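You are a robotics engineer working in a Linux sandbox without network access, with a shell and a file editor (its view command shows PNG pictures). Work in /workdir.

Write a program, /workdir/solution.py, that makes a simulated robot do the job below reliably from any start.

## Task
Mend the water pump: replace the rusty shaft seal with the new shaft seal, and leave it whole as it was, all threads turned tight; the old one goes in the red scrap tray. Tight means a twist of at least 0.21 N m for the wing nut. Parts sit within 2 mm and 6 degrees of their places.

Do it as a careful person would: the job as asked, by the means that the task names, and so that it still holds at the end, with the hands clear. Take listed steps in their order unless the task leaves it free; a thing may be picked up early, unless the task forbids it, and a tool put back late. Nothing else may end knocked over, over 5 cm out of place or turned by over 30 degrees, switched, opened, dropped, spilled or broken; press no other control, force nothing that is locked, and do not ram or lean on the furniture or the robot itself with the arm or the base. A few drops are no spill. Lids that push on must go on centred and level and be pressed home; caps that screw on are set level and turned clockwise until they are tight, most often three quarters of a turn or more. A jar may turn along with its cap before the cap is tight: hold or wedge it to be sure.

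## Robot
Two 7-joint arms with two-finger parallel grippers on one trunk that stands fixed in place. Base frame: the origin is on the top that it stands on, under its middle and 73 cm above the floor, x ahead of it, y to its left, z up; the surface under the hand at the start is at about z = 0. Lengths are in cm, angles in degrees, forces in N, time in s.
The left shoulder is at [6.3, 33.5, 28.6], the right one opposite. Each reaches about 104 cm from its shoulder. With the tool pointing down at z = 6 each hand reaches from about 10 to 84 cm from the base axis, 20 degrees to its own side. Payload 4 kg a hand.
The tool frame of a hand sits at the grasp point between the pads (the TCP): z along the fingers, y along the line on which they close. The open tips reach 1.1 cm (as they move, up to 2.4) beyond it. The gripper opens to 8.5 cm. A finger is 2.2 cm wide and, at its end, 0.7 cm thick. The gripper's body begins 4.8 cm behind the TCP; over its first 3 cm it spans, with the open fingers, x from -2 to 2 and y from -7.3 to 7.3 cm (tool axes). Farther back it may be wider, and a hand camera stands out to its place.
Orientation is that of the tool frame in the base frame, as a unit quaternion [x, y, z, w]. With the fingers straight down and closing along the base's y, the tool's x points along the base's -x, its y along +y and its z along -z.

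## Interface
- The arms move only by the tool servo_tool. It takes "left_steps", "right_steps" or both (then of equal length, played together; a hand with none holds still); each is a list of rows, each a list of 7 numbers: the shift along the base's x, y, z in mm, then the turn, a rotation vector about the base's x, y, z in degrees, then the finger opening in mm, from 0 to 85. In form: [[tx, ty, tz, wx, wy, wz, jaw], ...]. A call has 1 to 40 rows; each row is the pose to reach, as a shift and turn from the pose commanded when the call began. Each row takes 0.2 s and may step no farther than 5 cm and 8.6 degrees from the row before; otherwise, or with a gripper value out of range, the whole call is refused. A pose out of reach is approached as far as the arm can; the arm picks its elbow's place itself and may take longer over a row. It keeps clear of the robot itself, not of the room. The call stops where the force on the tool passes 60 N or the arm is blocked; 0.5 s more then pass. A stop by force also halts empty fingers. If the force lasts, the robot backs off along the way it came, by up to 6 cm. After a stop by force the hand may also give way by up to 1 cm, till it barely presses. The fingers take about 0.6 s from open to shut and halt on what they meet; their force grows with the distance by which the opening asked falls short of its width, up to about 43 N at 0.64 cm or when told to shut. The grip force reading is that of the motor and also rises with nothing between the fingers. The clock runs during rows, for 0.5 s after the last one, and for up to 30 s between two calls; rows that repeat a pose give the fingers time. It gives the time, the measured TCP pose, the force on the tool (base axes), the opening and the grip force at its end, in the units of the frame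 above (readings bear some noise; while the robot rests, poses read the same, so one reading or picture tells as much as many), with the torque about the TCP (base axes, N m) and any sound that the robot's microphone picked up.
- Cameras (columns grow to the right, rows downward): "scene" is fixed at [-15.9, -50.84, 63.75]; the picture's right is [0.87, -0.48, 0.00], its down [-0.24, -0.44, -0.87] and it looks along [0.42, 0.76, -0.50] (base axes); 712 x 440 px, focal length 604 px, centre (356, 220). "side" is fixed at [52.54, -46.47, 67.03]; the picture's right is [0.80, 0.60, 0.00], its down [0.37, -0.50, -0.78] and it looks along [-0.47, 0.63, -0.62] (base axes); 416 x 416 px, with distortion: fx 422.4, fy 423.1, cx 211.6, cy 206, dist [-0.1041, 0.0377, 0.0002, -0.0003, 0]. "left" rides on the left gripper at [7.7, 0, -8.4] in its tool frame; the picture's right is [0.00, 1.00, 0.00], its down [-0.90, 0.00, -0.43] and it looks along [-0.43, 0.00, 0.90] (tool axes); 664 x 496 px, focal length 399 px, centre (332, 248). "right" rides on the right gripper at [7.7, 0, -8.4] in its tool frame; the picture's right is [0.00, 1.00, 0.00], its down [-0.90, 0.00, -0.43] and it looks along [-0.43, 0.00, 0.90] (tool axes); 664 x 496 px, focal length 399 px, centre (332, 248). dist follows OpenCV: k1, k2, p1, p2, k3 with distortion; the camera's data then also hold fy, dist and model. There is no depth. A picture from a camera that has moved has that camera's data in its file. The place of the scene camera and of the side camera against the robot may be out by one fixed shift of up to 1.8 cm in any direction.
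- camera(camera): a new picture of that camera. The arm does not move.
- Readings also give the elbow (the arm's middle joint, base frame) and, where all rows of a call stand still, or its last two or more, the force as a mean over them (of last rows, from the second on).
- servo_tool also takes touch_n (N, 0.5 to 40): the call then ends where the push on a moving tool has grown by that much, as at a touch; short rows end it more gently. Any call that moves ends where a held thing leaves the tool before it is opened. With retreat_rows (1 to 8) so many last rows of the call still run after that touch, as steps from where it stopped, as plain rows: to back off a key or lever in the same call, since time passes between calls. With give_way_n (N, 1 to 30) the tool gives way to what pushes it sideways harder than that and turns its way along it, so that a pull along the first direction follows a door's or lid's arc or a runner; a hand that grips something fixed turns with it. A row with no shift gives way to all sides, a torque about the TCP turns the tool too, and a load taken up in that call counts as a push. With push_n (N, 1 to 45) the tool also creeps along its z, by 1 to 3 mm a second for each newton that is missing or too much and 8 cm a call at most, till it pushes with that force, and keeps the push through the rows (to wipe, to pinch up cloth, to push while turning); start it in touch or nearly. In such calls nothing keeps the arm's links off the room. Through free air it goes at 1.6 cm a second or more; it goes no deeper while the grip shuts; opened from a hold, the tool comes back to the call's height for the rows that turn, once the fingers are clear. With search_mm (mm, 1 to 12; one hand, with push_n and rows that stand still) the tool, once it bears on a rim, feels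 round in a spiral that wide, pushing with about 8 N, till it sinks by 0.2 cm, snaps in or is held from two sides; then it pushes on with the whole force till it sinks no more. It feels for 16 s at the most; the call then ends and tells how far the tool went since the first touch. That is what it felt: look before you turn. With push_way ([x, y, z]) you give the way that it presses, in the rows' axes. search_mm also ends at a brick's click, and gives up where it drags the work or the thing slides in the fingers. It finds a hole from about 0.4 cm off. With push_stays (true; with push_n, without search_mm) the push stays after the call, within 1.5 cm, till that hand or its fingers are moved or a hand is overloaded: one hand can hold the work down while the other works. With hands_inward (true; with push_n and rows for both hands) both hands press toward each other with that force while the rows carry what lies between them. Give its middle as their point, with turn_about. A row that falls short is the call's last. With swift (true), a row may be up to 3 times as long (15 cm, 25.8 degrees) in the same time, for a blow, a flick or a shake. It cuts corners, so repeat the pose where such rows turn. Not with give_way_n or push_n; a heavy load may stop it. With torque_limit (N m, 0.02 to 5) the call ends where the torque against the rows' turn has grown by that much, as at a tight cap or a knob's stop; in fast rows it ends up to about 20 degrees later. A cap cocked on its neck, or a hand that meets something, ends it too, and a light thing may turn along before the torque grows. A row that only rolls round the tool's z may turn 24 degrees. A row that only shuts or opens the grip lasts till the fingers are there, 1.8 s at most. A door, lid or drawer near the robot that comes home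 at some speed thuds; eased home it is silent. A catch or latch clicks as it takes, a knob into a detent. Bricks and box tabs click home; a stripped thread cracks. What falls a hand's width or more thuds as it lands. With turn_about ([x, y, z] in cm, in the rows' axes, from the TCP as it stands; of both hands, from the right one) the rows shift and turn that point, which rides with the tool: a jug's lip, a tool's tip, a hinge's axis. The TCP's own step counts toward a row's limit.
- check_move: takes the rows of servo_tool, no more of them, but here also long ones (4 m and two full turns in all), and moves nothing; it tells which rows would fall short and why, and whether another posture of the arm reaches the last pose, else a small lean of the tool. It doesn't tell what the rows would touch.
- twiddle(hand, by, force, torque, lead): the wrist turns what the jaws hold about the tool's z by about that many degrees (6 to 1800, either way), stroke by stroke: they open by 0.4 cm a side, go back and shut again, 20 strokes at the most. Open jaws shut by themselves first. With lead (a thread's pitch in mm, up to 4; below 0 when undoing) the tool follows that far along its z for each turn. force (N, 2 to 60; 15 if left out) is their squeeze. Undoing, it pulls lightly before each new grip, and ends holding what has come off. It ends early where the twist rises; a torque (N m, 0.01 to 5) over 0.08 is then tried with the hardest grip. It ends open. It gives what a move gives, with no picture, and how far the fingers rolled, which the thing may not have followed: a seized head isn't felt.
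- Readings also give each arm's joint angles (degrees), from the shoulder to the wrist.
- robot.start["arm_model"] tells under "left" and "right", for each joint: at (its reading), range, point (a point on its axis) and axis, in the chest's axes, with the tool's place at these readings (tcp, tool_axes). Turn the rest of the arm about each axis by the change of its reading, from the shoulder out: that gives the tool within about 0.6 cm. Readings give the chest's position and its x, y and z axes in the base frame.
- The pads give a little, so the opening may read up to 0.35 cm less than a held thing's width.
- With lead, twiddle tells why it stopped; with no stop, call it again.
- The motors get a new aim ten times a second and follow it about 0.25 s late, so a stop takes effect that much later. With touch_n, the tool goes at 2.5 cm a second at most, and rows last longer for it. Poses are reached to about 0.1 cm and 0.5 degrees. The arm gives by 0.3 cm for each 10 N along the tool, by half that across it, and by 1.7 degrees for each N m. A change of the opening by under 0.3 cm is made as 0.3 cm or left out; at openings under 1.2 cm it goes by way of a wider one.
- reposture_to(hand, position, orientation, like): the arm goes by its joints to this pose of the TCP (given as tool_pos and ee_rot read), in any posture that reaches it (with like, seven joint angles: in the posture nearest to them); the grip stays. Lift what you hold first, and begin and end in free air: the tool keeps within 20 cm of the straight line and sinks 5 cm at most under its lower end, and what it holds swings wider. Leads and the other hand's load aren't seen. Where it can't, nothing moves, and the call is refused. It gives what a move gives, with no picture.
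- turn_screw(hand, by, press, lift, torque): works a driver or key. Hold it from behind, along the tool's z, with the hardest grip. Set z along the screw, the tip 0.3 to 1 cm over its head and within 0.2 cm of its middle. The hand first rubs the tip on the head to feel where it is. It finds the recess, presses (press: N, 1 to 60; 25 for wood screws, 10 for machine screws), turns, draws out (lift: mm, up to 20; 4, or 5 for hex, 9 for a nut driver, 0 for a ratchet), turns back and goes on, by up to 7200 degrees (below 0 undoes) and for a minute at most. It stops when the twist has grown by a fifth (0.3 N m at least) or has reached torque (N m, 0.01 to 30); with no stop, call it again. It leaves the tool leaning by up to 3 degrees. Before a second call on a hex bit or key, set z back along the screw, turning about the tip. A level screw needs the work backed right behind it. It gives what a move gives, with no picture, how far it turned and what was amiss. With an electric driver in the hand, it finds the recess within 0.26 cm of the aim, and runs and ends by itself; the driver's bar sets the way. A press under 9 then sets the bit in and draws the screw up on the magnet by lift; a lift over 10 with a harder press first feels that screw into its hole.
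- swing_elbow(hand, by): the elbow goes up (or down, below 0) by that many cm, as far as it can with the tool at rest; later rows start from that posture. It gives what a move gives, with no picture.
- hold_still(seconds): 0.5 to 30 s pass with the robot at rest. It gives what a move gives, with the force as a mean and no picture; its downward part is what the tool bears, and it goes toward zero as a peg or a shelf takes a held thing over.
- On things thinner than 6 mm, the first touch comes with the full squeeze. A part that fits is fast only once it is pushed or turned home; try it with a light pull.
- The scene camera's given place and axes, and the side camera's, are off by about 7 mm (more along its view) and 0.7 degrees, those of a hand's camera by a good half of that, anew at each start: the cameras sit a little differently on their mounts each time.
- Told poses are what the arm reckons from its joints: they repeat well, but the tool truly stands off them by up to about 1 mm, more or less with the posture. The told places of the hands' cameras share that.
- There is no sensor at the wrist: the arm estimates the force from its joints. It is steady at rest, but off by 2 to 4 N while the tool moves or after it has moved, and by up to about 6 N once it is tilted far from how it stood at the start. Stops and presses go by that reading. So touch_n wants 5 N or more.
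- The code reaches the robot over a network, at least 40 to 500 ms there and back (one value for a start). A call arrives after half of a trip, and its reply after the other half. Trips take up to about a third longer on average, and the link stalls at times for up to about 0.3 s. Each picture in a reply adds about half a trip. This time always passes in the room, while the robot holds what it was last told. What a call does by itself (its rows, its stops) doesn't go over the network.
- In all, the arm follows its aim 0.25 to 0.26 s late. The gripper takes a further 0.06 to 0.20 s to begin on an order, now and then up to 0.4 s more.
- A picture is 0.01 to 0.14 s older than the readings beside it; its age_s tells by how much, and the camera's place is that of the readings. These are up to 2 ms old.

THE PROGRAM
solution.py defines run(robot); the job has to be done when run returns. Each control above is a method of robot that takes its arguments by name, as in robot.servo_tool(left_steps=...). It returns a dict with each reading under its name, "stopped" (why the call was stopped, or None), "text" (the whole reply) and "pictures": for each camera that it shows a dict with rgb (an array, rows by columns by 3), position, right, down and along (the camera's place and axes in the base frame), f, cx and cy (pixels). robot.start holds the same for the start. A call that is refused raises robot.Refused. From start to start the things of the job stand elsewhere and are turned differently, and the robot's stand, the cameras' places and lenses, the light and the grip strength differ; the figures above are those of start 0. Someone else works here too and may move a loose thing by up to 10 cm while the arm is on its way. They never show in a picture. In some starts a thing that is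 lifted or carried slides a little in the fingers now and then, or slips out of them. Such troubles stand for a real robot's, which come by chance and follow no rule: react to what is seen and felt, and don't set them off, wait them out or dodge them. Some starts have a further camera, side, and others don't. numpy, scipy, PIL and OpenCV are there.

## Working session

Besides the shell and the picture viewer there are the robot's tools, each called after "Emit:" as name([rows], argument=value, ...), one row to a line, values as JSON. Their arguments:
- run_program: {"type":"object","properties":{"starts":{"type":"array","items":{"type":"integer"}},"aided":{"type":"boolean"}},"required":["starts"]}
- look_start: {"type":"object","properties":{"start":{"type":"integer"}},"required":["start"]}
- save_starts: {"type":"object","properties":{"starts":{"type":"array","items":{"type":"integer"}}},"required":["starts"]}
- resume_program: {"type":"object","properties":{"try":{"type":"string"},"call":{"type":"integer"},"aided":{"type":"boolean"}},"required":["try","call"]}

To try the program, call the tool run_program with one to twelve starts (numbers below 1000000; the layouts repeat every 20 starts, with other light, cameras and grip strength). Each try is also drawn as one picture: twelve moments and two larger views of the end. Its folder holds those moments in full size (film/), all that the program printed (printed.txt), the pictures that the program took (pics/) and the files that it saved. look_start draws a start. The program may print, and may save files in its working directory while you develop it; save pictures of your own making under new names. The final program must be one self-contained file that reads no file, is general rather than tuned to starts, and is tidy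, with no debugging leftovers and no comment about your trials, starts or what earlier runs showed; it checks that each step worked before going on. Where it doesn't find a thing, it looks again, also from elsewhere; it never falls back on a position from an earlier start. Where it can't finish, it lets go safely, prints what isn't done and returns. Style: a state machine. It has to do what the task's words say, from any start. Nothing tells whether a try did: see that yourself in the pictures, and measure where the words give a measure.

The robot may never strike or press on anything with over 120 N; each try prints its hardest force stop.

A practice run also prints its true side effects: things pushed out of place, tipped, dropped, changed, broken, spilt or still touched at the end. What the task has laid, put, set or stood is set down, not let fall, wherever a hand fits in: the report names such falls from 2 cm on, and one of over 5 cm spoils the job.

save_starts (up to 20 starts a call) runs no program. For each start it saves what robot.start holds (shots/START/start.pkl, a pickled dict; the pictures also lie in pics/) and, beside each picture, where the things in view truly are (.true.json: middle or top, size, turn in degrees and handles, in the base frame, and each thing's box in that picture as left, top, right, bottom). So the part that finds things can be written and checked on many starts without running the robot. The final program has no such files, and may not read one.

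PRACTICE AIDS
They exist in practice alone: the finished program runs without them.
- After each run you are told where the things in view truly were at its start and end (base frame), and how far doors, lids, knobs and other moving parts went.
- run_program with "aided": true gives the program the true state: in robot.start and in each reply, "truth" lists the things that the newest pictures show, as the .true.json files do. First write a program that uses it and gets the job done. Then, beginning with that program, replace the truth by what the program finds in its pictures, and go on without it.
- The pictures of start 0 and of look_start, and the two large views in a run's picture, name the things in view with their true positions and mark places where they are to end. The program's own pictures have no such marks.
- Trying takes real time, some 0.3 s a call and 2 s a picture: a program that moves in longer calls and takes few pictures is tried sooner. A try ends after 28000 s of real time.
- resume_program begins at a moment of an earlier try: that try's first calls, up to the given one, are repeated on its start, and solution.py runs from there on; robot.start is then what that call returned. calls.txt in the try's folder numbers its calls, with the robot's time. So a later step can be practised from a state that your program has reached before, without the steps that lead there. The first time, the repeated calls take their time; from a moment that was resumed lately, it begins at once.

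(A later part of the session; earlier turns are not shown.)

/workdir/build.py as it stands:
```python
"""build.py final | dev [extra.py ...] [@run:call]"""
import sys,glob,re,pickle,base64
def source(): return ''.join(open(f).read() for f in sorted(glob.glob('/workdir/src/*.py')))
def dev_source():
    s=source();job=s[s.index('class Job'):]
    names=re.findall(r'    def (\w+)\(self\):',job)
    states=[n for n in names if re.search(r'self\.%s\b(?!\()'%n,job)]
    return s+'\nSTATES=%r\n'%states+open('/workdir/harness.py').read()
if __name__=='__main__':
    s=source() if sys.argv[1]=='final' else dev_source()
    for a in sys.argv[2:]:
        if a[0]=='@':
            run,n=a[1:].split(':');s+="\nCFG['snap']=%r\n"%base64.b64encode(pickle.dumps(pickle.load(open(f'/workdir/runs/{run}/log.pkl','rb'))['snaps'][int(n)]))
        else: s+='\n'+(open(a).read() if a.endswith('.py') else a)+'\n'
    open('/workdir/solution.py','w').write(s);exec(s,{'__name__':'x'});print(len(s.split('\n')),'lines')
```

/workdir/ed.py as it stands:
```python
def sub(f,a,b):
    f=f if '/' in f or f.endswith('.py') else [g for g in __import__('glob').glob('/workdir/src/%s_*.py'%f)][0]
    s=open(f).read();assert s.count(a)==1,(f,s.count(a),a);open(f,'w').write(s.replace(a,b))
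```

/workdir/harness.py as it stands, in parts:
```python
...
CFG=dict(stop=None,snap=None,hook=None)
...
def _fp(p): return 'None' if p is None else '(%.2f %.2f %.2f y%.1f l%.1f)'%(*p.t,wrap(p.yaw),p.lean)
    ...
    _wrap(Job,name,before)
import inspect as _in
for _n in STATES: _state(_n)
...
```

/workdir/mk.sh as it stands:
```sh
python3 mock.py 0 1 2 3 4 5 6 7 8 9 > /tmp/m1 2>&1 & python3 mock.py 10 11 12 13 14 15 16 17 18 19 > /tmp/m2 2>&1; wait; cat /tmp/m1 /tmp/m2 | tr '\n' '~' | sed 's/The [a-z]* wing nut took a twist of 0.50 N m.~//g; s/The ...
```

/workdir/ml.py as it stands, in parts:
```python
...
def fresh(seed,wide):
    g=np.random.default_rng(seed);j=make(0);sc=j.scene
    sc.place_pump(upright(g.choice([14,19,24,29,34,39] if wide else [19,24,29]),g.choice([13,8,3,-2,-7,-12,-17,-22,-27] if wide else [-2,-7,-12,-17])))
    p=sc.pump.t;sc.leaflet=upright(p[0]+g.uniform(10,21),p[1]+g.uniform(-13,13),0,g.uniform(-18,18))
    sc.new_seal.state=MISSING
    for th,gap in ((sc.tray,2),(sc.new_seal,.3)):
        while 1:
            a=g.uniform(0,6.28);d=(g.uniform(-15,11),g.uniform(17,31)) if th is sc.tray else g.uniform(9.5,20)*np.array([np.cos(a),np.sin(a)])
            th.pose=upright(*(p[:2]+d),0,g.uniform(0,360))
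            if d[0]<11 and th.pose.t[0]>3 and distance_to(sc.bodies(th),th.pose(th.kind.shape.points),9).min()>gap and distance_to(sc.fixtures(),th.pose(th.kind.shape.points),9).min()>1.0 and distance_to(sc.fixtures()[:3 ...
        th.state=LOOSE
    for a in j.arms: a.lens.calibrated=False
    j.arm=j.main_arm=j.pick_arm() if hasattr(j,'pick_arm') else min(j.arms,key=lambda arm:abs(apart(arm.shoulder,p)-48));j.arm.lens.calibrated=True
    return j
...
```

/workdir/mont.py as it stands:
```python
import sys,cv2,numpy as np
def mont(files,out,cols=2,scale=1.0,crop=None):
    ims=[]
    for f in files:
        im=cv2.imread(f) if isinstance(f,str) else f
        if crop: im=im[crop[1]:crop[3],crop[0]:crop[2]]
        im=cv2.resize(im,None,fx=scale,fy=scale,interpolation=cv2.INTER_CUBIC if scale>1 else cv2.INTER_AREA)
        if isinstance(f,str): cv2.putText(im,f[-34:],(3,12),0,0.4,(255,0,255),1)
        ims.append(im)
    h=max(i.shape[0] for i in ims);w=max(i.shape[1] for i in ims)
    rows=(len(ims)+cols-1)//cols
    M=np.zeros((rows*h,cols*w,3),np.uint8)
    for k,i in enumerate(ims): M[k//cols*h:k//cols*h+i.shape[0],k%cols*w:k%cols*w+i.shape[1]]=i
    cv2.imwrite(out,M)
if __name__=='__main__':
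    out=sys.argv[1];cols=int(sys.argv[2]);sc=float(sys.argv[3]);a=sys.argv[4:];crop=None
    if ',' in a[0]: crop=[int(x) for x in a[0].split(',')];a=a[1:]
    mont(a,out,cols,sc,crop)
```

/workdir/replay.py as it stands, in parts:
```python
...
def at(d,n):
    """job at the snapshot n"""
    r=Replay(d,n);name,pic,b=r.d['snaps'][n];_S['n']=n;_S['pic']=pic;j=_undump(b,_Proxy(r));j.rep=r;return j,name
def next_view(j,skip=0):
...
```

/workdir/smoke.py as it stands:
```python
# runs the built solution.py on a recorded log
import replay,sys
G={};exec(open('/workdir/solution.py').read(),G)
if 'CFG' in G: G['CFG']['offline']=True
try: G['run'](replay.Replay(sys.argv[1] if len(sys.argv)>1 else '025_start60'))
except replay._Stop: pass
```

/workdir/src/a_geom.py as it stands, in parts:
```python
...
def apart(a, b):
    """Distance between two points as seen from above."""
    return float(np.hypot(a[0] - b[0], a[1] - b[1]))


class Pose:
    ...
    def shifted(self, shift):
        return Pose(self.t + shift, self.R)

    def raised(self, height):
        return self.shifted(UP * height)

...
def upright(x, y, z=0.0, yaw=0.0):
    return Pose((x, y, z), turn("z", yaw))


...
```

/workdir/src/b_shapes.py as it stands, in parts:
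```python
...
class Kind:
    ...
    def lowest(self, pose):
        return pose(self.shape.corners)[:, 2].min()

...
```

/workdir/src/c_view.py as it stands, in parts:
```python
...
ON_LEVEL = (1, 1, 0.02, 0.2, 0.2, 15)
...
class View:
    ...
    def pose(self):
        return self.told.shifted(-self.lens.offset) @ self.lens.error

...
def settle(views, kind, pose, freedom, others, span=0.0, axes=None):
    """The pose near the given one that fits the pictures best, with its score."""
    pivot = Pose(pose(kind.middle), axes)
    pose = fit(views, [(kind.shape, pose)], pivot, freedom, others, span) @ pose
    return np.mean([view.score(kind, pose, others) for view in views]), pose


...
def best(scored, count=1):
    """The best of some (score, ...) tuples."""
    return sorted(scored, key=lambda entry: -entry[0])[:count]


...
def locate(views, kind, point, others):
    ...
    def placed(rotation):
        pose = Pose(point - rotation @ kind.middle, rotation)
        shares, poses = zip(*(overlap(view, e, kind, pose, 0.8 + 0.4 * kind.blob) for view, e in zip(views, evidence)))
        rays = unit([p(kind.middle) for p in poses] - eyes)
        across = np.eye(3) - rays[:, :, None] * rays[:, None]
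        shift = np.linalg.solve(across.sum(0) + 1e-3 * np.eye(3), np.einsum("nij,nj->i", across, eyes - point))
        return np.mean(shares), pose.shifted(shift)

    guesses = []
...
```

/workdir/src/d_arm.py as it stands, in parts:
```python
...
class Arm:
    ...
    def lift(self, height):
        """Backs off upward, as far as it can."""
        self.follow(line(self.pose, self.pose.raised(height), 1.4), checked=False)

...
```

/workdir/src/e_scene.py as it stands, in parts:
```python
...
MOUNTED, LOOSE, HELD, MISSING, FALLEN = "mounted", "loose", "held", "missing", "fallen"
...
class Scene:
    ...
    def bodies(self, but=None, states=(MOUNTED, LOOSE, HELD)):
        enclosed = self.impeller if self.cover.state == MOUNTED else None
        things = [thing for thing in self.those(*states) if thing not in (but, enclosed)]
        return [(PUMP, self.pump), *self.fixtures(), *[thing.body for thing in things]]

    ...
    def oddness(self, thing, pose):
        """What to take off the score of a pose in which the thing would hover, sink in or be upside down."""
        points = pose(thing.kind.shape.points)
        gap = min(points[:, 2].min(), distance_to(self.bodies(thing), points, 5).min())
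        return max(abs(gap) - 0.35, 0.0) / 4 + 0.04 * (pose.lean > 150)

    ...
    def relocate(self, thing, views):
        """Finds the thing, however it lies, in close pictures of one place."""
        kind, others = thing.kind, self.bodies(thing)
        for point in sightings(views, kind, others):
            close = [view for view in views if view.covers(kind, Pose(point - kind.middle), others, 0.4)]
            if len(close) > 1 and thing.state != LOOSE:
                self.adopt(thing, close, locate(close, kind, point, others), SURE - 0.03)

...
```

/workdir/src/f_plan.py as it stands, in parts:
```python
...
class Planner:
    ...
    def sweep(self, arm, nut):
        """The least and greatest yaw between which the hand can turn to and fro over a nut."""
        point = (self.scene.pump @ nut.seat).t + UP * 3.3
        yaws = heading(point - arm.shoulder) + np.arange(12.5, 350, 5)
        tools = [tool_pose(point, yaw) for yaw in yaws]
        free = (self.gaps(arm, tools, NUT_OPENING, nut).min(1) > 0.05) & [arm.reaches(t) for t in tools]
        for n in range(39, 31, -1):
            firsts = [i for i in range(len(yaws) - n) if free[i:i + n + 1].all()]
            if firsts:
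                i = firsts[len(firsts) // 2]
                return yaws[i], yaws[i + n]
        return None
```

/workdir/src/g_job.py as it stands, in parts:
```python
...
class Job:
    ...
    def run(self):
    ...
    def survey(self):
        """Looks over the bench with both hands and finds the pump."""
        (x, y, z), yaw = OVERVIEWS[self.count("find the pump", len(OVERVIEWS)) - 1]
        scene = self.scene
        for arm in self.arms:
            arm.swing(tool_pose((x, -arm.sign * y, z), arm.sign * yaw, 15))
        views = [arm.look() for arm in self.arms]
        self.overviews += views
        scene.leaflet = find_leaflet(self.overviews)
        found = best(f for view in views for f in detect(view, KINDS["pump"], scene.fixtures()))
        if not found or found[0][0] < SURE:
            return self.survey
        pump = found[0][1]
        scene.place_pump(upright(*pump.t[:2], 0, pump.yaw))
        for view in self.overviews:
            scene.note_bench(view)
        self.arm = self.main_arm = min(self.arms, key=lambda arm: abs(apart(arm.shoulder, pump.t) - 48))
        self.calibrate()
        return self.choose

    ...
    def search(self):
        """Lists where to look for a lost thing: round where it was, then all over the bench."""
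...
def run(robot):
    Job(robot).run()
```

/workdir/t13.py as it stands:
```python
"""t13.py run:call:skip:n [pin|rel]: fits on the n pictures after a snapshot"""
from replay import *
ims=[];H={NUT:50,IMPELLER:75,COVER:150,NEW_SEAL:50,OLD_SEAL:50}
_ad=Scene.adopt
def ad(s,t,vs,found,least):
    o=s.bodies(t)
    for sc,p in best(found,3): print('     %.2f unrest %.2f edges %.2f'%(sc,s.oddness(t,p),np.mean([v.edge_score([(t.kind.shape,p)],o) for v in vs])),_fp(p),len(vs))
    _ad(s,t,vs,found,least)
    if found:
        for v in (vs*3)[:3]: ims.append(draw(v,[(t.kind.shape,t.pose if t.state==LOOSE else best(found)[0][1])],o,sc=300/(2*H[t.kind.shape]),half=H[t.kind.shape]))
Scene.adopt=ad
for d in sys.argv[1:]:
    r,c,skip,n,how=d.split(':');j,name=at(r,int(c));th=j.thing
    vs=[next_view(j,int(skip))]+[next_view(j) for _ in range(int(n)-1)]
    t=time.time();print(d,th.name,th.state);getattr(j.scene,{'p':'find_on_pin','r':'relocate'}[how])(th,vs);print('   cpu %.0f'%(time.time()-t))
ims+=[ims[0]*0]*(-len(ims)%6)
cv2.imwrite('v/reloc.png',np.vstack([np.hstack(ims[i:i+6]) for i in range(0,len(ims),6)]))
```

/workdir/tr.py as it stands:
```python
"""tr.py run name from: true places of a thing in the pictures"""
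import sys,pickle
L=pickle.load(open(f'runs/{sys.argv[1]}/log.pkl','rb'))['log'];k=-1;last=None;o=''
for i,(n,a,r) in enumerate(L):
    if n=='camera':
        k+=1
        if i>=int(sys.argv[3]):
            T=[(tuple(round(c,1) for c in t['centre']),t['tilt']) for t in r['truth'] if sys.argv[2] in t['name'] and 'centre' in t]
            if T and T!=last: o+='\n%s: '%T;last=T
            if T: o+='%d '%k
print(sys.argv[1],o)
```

```bash
cd /workdir && python3 - <<'E'
from ed import sub
sub('g',"""        self.arm = self.main_arm = min(self.arms, key=lambda arm: abs(apart(arm.shoulder, pump.t) - 48))
""","""        self.arm = self.main_arm = self.planner.handiest_arm()
""")
sub('f',"""                return yaws[i], yaws[i + n]
        return None
""","""                return yaws[i], yaws[i + n]
        return None

    def handiest_arm(self):
        \"\"\"Of the arms that can turn both nuts, the one that has the pump at the easiest reach.\"\"\"
        able = [arm for arm in self.arms if all(self.sweep(arm, nut) for nut in self.scene.nuts)]
        return min(able or self.arms, key=lambda arm: abs(apart(arm.shoulder, self.scene.pump.t) - 48))
""")
E
sed -i "s/j.pick_arm() if hasattr(j,'pick_arm') else min(j.arms,key=lambda arm:abs(apart(arm.shoulder,p)-48))/j.planner.handiest_arm()/" ml.py; for s in 417 419 440 463 465 468 201 220; do timeout 100 python3 ml.py $s:$((s+1)) w | cut -c1-170; done
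```

```text
417 l [ 19. -27.] seal[-6. 10.] leaf[15.  8.] ['Giving up: there is no room to turn the first wing nut.'] 0 cpu0
419 r [ 34. -27.] seal[ 0. 16.] leaf[19. -1.] OK 10 cpu5
440 l [ 14. -27.] seal[  2. -10.] leaf[11. -3.] ['Giving up: there is no room to turn the first wing nut.'] 0 cpu0
463 r [ 34. -27.] seal[-14.  -4.] leaf[13. -6.] OK 11 cpu7
465 l [ 19. -27.] seal[-12.  11.] leaf[12.  6.] ['Giving up: there is no room to turn the first wing nut.'] 0 cpu0
468 l [ 14. -22.] seal[  2. -15.] leaf[20. -3.] ['Giving up: there is no room to turn the first wing nut.'] 0 cpu0
201 l [ 19. -27.] seal[  3. -12.] leaf[16. -0.] ['Giving up: there is no room to turn the first wing nut.'] 0 cpu0
220 r [ 34. -27.] seal[  6. -11.] leaf[12. 10.] OK 10 cpu4
```

```bash
cd /workdir && grep -h 'inspect new seal' runs/027_start{0,15,19,12}/printed.txt | cut -c1-140; python3 - <<'E'
import glob,os,re
from mont import mont
o=[]
for r in ('027_start0','027_start15','027_start19','027_start12'):
    F=[f for f in sorted(glob.glob(f'runs/{r}/pics/*.png'),key=lambda f:int(os.path.basename(f).split('_')[0])) if '/000_' not in f]
    n=int(re.search(r'pic(\d+) inspect new seal',open(f'runs/{r}/printed.txt').read()).group(1));o.append(F[n])
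mont(o,'v/m.png',4,2.5,(272,180,392,300))
E
```

```text
   pic43 inspect new seal (24.01 -6.97 10.68 y-140.0 l0.0) s0.82 err [ 0.01  0.03 -0.07] ty103 tl180
   pic74 inspect new seal (29.04 -16.92 10.80 y-0.2 l0.0) s0.83 err [0.04 0.08 0.05] ty77 tl180
   pic70 inspect new seal (18.99 -12.02 10.73 y-160.0 l0.0) s0.83 err [-0.01 -0.02 -0.02] ty-53 tl0
   pic48 inspect new seal (23.99 -17.00 10.66 y-180.0 l0.0) s0.85 err [-0.01 -0.   -0.09] ty82 tl0
```

View /workdir/v/m.png

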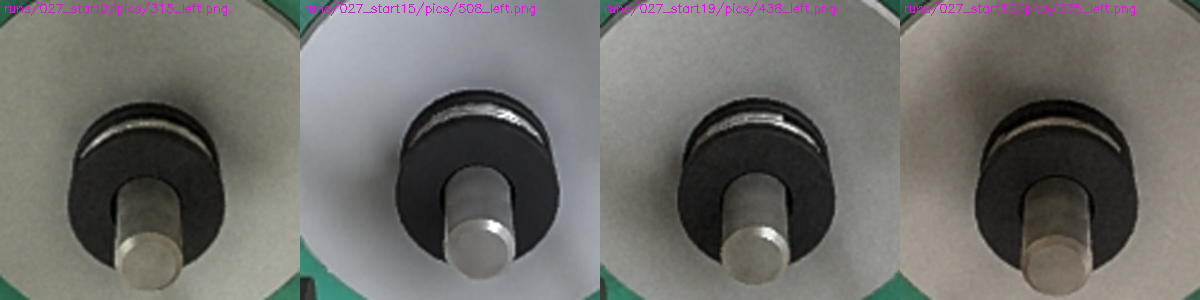

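```bash
cd /workdir && python3 - <<'E'
from ed import sub
sub('g',"""        last_steps = {self.give_up: self.let_go, self.let_go: self.withdraw, self.withdraw: self.report}
""","""        last_steps = {self.give_up: self.let_go, self.let_go: self.withdraw,
                      self.withdraw: self.report, self.report: None}
""")
sub('g',"""            except Stuck as trouble:
                print(f"Giving up: {trouble}.")
                state = self.give_up
""","""            except Exception as trouble:
                print(f"Giving up: {trouble}.")
                state = last_steps.get(state, self.give_up)
""")
sub('g',"""        \"\"\"Lowers the thing till it touches, and lets go.\"\"\"""","""        \"\"\"Lowers the thing till it touches, and lets go. If it touches too early, it first looks again.\"\"\"""")
sub('g',"""        stands = self.sure_hold and goal.lean < 15 and not early
""","""        if early and self.sure_hold:
            self.sure_hold = False
            arm.lift(3)
            return self.carry
        stands = self.sure_hold and goal.lean < 15
""")
E
sed -i 's/^import inspect as _in$/import inspect as _in\n_pr=print\ndef print(*a,**k):\n    _pr(*a,**k)\n    if a and str(a[0]).startswith("Giving"): _pr(_tb.format_exc())/' harness.py
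timeout 550 python3 replay.py 027_start0:309 027_start5:529 027_start15:72 | grep -v '^\[choose' | cut -c1-160
```

```text
===== 027_start0:309
[search] #309 t0 cpu1 left impeller bench (32.05 -11.33 10.55 y160.1 l170.0) w1.27
[scan] #309 t0 cpu1 left impeller bench (32.05 -11.33 10.55 y160.1 l170.0) w1.27
[scan] #312 t774 cpu2 left impeller bench (32.83 -11.47 18.41 y165.0 l165.0) w8.47
[scan] #315 t781 cpu3 left impeller bench (32.98 -7.15 17.86 y-90.0 l180.0) w8.47
   pic53 relocate impeller fallen
[scan] #320 t792 cpu35 left impeller bench (31.85 -15.73 17.86 y75.0 l180.0) w8.47
[scan] #323 t800 cpu37 left impeller bench (20.07 -18.84 18.41 y60.0 l165.0) w8.47
[scan] #326 t806 cpu39 left impeller bench (12.12 -6.85 18.41 y45.0 l165.0) w8.47
[scan] #328 t810 cpu41 left impeller bench (15.81 3.90 17.86 y15.0 l180.0) w8.47
[scan] #328 t810 cpu43 left impeller bench (15.81 3.90 17.86 y15.0 l180.0) w8.47
[scan] #331 t818 cpu44 left impeller bench (24.09 -6.84 31.41 y60.0 l165.0) w8.47
[scan] #331 t818 cpu46 left impeller bench (24.09 -6.84 31.41 y60.0 l165.0) w8.47
[scan] #334 t828 cpu48 left impeller bench (-7.85 -13.96 18.41 y15.0 l165.0) w8.47
[scan] #339 t843 cpu50 left impeller bench (27.82 -28.78 17.86 y60.0 l180.0) w8.47
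   calibrated right (23.98 -6.94 0.00 y-0.0 l0.0) [-0.14  0.06 -0.34] [-0.35 -0.43  0.13] leaflet (34.33 6.98 0.00 y-2.1 l0.0)
[scan] #367 t921 cpu55 right impeller bench (33.28 -44.22 16.16 y165.0 l165.0) w8.51
[scan] #370 t927 cpu57 right impeller bench (47.85 -38.00 18.41 y-180.0 l165.0) w8.51
[scan] #370 t927 cpu59 right impeller bench (47.85 -38.00 18.41 y-180.0 l165.0) w8.51
[scan] #383 t962 cpu62 left impeller bench (32.22 33.28 16.16 y-105.0 l165.0) w8.47
[scan] #386 t969 cpu64 left impeller bench (49.13 39.21 17.86 y-105.0 l180.0) w8.47
[scan] #389 t976 cpu66 left impeller bench (25.08 41.87 18.41 y-60.0 l165.0) w8.47
   pic69 relocate impeller fallen
[scan] #394 t987 cpu101 left impeller bench (13.28 17.78 16.16 y165.0 l165.0) w8.47
[search] #398 t1024 cpu102 left impeller bench (0.58 14.00 16.16 y-180.0 l165.0) w8.47
[scan] #398 t1024 cpu102 left impeller bench (0.58 14.00 16.16 y-180.0 l165.0) w8.47
[scan] #403 t1034 cpu103 left impeller bench (32.85 -11.44 18.41 y150.0 l165.0) w8.47
[scan] #406 t1040 cpu104 left impeller bench (32.98 -7.15 17.86 y-90.0 l180.0) w8.47
   pic73 relocate impeller fallen
[scan] #412 t1052 cpu133 left impeller bench (35.20 -19.80 16.16 y105.0 l165.0) w8.47
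[scan] #414 t1059 cpu134 left impeller bench (21.10 -23.15 17.86 y105.0 l180.0) w8.47
[scan] #417 t1064 cpu137 left impeller bench (13.11 -11.15 17.86 y105.0 l180.0) w8.47
[scan] #420 t1070 cpu139 left impeller bench (21.11 0.85 17.86 y105.0 l180.0) w8.47
[scan] #420 t1070 cpu140 left impeller bench (21.11 0.85 17.86 y105.0 l180.0) w8.47
[scan] #423 t1079 cpu142 left impeller bench (15.40 -6.94 29.16 y0.0 l165.0) w8.47
[scan] #423 t1079 cpu144 left impeller bench (15.40 -6.94 29.16 y0.0 l165.0) w8.47
[scan] #427 t1088 cpu146 left impeller bench (-7.85 -14.00 18.41 y0.0 l165.0) w8.47
[scan] #441 t1132 cpu148 right impeller bench (30.00 -33.58 16.16 y90.0 l165.0) w8.51
[scan] #444 t1138 cpu151 right impeller bench (21.92 -45.08 17.86 y45.0 l180.0) w8.51
   pic81 relocate impeller fallen
   pic81 relocate impeller fallen
[scan] #447 t1145 cpu193 right impeller bench (45.82 -41.78 17.86 y60.0 l180.0) w8.51
[scan] #447 t1145 cpu195 right impeller bench (45.82 -41.78 17.86 y60.0 l180.0) w8.51
[scan] #460 t1207 cpu198 left impeller bench (32.22 33.28 16.16 y-105.0 l165.0) w8.47
[scan] #463 t1213 cpu200 left impeller bench (49.13 39.21 17.86 y-105.0 l180.0) w8.47
[scan] #466 t1220 cpu203 left impeller bench (25.08 41.87 18.41 y-60.0 l165.0) w8.47
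[scan] #471 t1232 cpu205 left impeller bench (13.28 17.78 16.16 y165.0 l165.0) w8.47
Giving up: could not find the impeller anywhere.
Traceback (most recent call last):
  File "<string>", line 1338, in run
  File "<string>", line 1900, in g
  File "<string>", line 1454, in scan
  File "<string>", line 1350, in count
Stuck: could not find the impeller anywhere

[give_up] #475 t1241 cpu206 left impeller bench (0.58 14.00 16.16 y-180.0 l165.0) w8.47
[let_go] #475 t1241 cpu207 left impeller bench (0.58 14.00 16.16 y-180.0 l165.0) w8.47
[withdraw] #476 t1243 cpu207 left impeller bench (0.58 14.00 16.16 y-180.0 l165.0) w8.47
[report] #478 t1253 cpu207 left impeller bench (0.58 14.00 30.00 y-180.0 l165.0) w8.47
Not done: the impeller is not on the pump; the cover is not on the pump; the first wing nut is not on the pump; the second wing nut is not on the pump.
===== 027_start5:529
[search] #529 t1253 cpu208 left first wing nut bench (26.24 -14.13 26.17 y15.4 l179.6) w1.28
[scan] #529 t1253 cpu209 left first wing nut bench (26.24 -14.13 26.17 y15.4 l179.6) w1.28
   pic100 review rusty seal loose -> loose (18.05 16.82 0.40 y-57.6 l0.0) s0.84 err [ 0.05 -0.18 -0.05] ty-61 tl0
[scan] #533 t1545 cpu211 left first wing nut bench (22.00 -15.30 32.36 y15.0 l180.0) w8.48
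[scan] #536 t1551 cpu213 left first wing nut bench (25.09 -18.38 32.36 y75.0 l180.0) w8.48
   pic102 relocate first wing nut loose (26.10 -13.15 14.09 y-173.2 l1.7) s0.65 err [-0.02 -0.03 -0.06] ty7 tl0
[plan] #539 t1556 cpu237 left first wing nut bench (29.30 -17.25 32.36 y135.0 l180.0) w8.48
[approach] #539 t1556 cpu239 left first wing nut bench (29.30 -17.25 32.36 y135.0 l180.0) w8.48
approach: the left arm fell short
[recover] #540 t1562 cpu239 left first wing nut bench (37.11 -12.95 25.85 y179.9 l164.9) w8.48
replay ends at 540 servo_tool
===== 027_start15:72
[search] #72 t1562 cpu241 left first wing nut bench (17.41 -16.90 25.19 y55.5 l179.7) w1.28
[scan] #72 t1562 cpu241 left first wing nut bench (17.41 -16.90 25.19 y55.5 l179.7) w1.28
[scan] #76 t251 cpu242 left first wing nut bench (17.42 -21.22 17.86 y90.0 l180.0) w8.51
[scan] #79 t257 cpu243 left first wing nut bench (21.63 -17.99 17.86 y165.0 l180.0) w8.51
scan: the left arm fell short
[recover] #83 t270 cpu244 left first wing nut bench (28.57 -7.10 19.58 y-135.2 l179.7) w8.51
replay ends at 83 servo_tool
```

```bash
cd /workdir && python3 tr.py 027_start0 impeller 309 | cut -c1-100; timeout 300 python3 t13.py 027_start0:309:1:3:r | cut -c1-150
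```

```text
027_start0 
[((33.6, -12.0, 1.9), 20)]: 51 52 53 54 55 56 57 58 59 60 61 62 63 64 65 66 67 68 69 70 71 72 73 74 
027_start0:309:1:3:r impeller fallen
     0.61 unrest 0.40 edges 0.49 (34.00 -12.28 0.22 y116.2 l172.7) 3
     0.61 unrest 0.46 edges 0.46 (33.96 -12.24 0.09 y124.0 l164.9) 3
     0.60 unrest 0.50 edges 0.48 (34.00 -12.16 -0.09 y100.0 l168.1) 3
   pic54 relocate impeller fallen
   cpu 31
```

View /workdir/v/reloc.png

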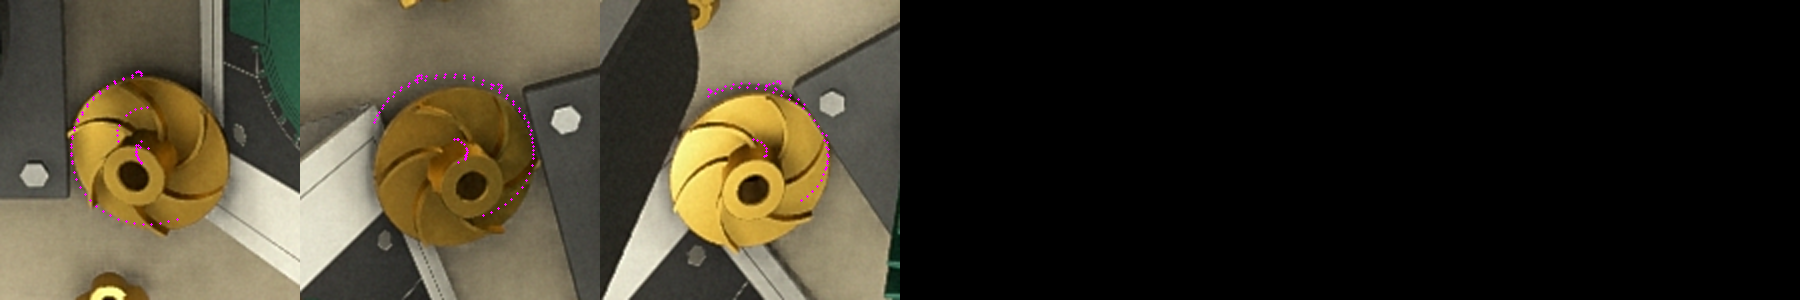

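```bash
cd /workdir && python3 - <<'E'
from ed import sub
sub('c',"""        return np.mean(shares), pose.shifted(shift)
""","""        pose = pose.shifted(shift)
        return np.mean(shares), pose.raised(max(-kind.lowest(pose), 0))
""")
E
cat > t26.py <<'E'
from replay import *
import replay
r,c,skip,n=sys.argv[1].split(':');j,name=at(r,int(c));th=j.thing;o=j.scene.bodies(th)
vs=[next_view(j,int(skip))]+[next_view(j) for _ in range(int(n)-1)]
_r=refine
def rf(views,kind,guesses,others,span):
    f=_r(views,kind,guesses,others,span)
    for g,(s,p) in zip(guesses,f): print(_fp(g),'->','%.2f %.2f'%(s,j.scene.oddness(th,p)),_fp(p))
    for s,p in best(f,3): print('best %.2f %.2f'%(s,j.scene.oddness(th,p)),_fp(p))
    return f
replay.refine=rf
j.scene.relocate(th,vs)
E
timeout 300 python3 t26.py 027_start0:309:1:3 | cut -c1-150
```

```text
(32.84 -11.95 2.97 y165.5 l108.0) -> 0.13 0.00 (32.45 -11.77 2.84 y170.3 l104.8)
(32.82 -12.00 2.84 y-180.0 l108.0) -> 0.15 0.00 (32.38 -12.06 2.75 y-174.5 l101.9)
(32.80 -11.93 2.84 y173.6 l108.0) -> 0.19 0.04 (32.44 -11.95 2.44 y172.6 l105.4)
(32.94 -11.74 2.90 y170.5 l90.0) -> 0.05 0.09 (32.82 -11.84 3.60 y166.4 l93.5)
(32.93 -11.80 2.90 y170.5 l90.0) -> 0.07 0.15 (32.76 -12.17 3.93 y166.5 l93.0)
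(32.93 -11.81 2.90 y170.5 l90.0) -> 0.13 0.00 (32.91 -11.79 2.73 y165.5 l89.7)
(31.84 -11.99 2.76 y26.4 l72.0) -> 0.12 0.00 (31.67 -11.66 2.85 y28.0 l74.4)
(31.80 -11.93 2.76 y-20.0 l72.0) -> 0.10 0.13 (31.42 -12.28 3.64 y-18.6 l74.3)
(31.77 -11.90 2.76 y34.5 l72.0) -> 0.17 0.00 (32.10 -11.92 2.65 y35.4 l70.8)
(33.23 -12.06 2.77 y165.7 l126.0) -> 0.20 0.09 (33.37 -12.01 2.65 y166.5 l127.6)
(33.42 -12.18 2.77 y-170.3 l126.0) -> 0.21 0.11 (33.34 -12.03 2.56 y-172.6 l127.4)
(32.12 -11.85 2.35 y50.3 l54.0) -> 0.14 0.00 (31.84 -11.89 2.49 y47.8 l55.8)
(33.30 -12.06 2.65 y-168.0 l126.0) -> 0.19 0.02 (33.32 -12.07 2.45 y-173.2 l123.0)
(32.11 -11.89 2.35 y36.1 l54.0) -> 0.17 0.05 (32.29 -12.02 1.86 y33.7 l56.3)
(32.11 -11.88 2.35 y24.0 l54.0) -> 0.16 0.01 (32.20 -12.05 1.92 y17.9 l52.7)
(33.74 -12.15 2.21 y-130.9 l144.0) -> 0.30 0.10 (33.40 -12.34 2.04 y-139.1 l138.3)
(33.69 -12.20 2.18 y-147.3 l144.0) -> 0.30 0.13 (33.41 -12.35 2.02 y-153.0 l141.6)
(33.71 -12.14 2.29 y-165.1 l144.0) -> 0.31 0.10 (33.39 -12.35 2.02 y-160.6 l139.0)
(33.22 -12.15 1.70 y66.9 l36.0) -> 0.30 0.16 (33.32 -11.84 1.33 y69.0 l33.9)
(32.97 -11.89 1.70 y32.7 l36.0) -> 0.29 0.20 (33.31 -11.78 1.18 y31.0 l32.0)
best 0.72 0.33 (33.93 -12.02 0.95 y24.0 l19.1)
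best 0.56 0.23 (33.79 -12.23 0.49 y26.4 l14.1)
best 0.48 0.26 (33.63 -12.59 -0.10 y19.9 l26.6)
   pic54 relocate impeller fallen
```

```bash
cd /workdir && python3 tr.py 027_start0 leaflet 280 | cut -c1-100; python3 - <<'E'
from ed import sub
sub('e',"return max(abs(gap) - 0.35, 0.0) / 4 + 0.04 * (pose.lean > 150)","return np.clip((abs(gap) - 0.35) / 4, 0, 0.2) + 0.04 * (pose.lean > 150)")
E
cat > t27.py <<'E'
"""re-runs every logged search of the runs with the present source, till it finds or departs from the log"""
from replay import *
import io,contextlib,re
for d in sorted(sum((glob.glob(f'runs/{a}') for a in sys.argv[1:]),[])):
    d=d[5:];txt=open(f'runs/{d}/printed.txt').read()
    for n in re.findall(r'^\[search\] #(\d+)',txt,re.M):
        j,name=at(d,int(n));j.survey=j.choose;f=io.StringIO();k=[0]
        def stop(s,j):
            k[0]+=s=='scan';return s in('plan','recover','undo','give_up') or k[0]>4 or j.thing.state==LOOSE
        CFG['stop']=stop
        with contextlib.redirect_stdout(f):
            try: j.run()
            except _Stop: pass
        o=[l for l in f.getvalue().split('\n') if ' relocate ' in l and 'loose' in l]
        if not o: print(d,n,j.thing.name,'NONE',k[0],flush=True);continue
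        a=[float(x) for x in re.findall(r'-?\d+\.?\d*',o[0].split('(')[1])]
        bad=len(a)>10 and (max(map(abs,a[6:9]))>.5 or abs(a[10]-a[4])>10 and abs(180-a[10]-a[4])>10*('seal' in j.thing.name))
        print(d,n,o[0].strip() if bad else 'ok',flush=True)
E
(python3 t27.py '027_start1[0259]' > v/a.txt 2>&1 & python3 t27.py '027_start[0367]' > v/b.txt 2>&1; wait); grep -c ok v/a.txt v/b.txt; grep -hv ' ok$' v/a.txt v/b.txt | cut -c1-170
```

```text
027_start0 
[((43.1, 6.4, 13.3), 0)]: 45 46 47 48 49 
[((44.4, 6.7, 13.3), 0)]: 50 51 52 53 54 55 56 57 59 60 61 62 63 66 67 68 69 70 71 72 73 74 75 76 77
v/a.txt:24
v/b.txt:29
027_start10 229 new seal NONE 3
027_start15 72 first wing nut NONE 3
027_start19 160 cover NONE 3
027_start0 309 impeller NONE 5
027_start0 398 impeller NONE 5
027_start3 135 second wing nut NONE 3
027_start6 396 first wing nut NONE 3
```

```bash
cd /workdir && cat > t28.py <<'E'
from replay import *
for a in sys.argv[1:]:
    d,n=a.split(':');j,name=at(d,int(n));j.survey=j.choose;k=[0];print('==',a)
    def stop(s,j):
        k[0]+=s=='scan';return s in('plan','recover','undo','give_up') or k[0]>4 or j.thing.state==LOOSE
    CFG['stop']=stop
    try: j.run()
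    except _Stop: pass
E
timeout 500 python3 t28.py 027_start10:229 027_start19:160 027_start3:135 027_start6:396 | grep -v '^\[' | cut -c1-150;  timeout 300 python3 t26.py 027_start0:309:0:3 | tail -9 | cut -c1-150
```

```text
== 027_start10:229
   pic33 review scrap tray loose -> loose (14.24 12.43 -0.01 y92.8 l0.1) s0.67 err [ 0.24 -0.17 -0.01] ty-177 tl0
   pic34 review scrap tray loose -> loose (13.92 12.40 -0.01 y93.5 l0.2) s0.80 err [-0.08 -0.2  -0.01] ty-177 tl0
scan: the left arm fell short
== 027_start19:160
   pic22 review scrap tray loose -> loose (21.35 21.34 -0.00 y111.6 l0.0) s0.69 err [ 0.05 -0.06 -0.  ] ty23 tl0
   pic24 review second wing nut loose -> missing (18.97 0.61 0.00 y-86.1 l0.0) s0.01 err [-0.03  0.01 -0.05] ty-81 tl0
scan: the left arm fell short
== 027_start3:135
scan: the left arm fell short
== 027_start6:396
scan: the left arm fell short
(33.43 -12.17 1.70 y-163.6 l36.0) -> 0.49 0.03 (33.61 -12.34 1.40 y-163.9 l39.0)
(33.43 -12.17 1.70 y-147.2 l36.0) -> 0.49 0.08 (33.57 -11.99 1.57 y-146.5 l33.7)
(33.44 -12.20 1.70 y-129.5 l36.0) -> 0.50 0.08 (33.49 -12.38 1.05 y-130.8 l35.9)
(33.24 -12.34 2.29 y-1.4 l144.0) -> 0.54 0.10 (33.38 -12.30 2.31 y-4.7 l140.6)
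(33.24 -12.34 2.18 y16.3 l144.0) -> 0.53 0.08 (33.32 -12.34 2.39 y18.6 l139.2)
best 0.72 0.20 (33.92 -12.02 0.95 y-156.4 l19.1)
best 0.72 0.20 (33.92 -12.01 0.95 y146.5 l19.1)
best 0.68 0.20 (33.96 -12.01 0.92 y150.5 l20.4)
   pic53 relocate impeller fallen
```

```bash
cd /workdir && python3 - <<'E'
from ed import sub
sub('e',"""                level = settle(views, kind, upright(*pose.t[:2], floor, pose.yaw), ON_LEVEL, others, 0.3)
                score, pose = best([level, (score - 0.03, pose)])[0]
""","""                rival, level = settle(views, kind, upright(*pose.t[:2], floor, pose.yaw), ON_LEVEL, others, 0.3)
                score, pose = best([(rival - self.oddness(thing, level), level), (score - 0.03, pose)])[0]
""")
E
timeout 300 python3 t26.py 027_start0:309:0:3 | tail -1 | cut -c1-150; sh mk.sh | grep -c OK; python3 build.py dev x_drop.py 'SEED=3' 'PDROP=dict(nut=.5,cover=.4,impeller=.5,seal=.3)' && timeout 100 python3 smoke.py 026_start62 | tail -2 | cut -c1-150
```

```text
   pic53 relocate impeller loose (33.92 -12.02 0.95 y-156.4 l19.1) s0.72 err [ 0.01  0.01 -0.05] ty85 tl20
20
1972 lines
[recover] #125 t414 cpu20 left second wing nut bench (28.95 2.98 19.61 y-120.1 l179.7) w3.16
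replay ends at 125 servo_tool
```

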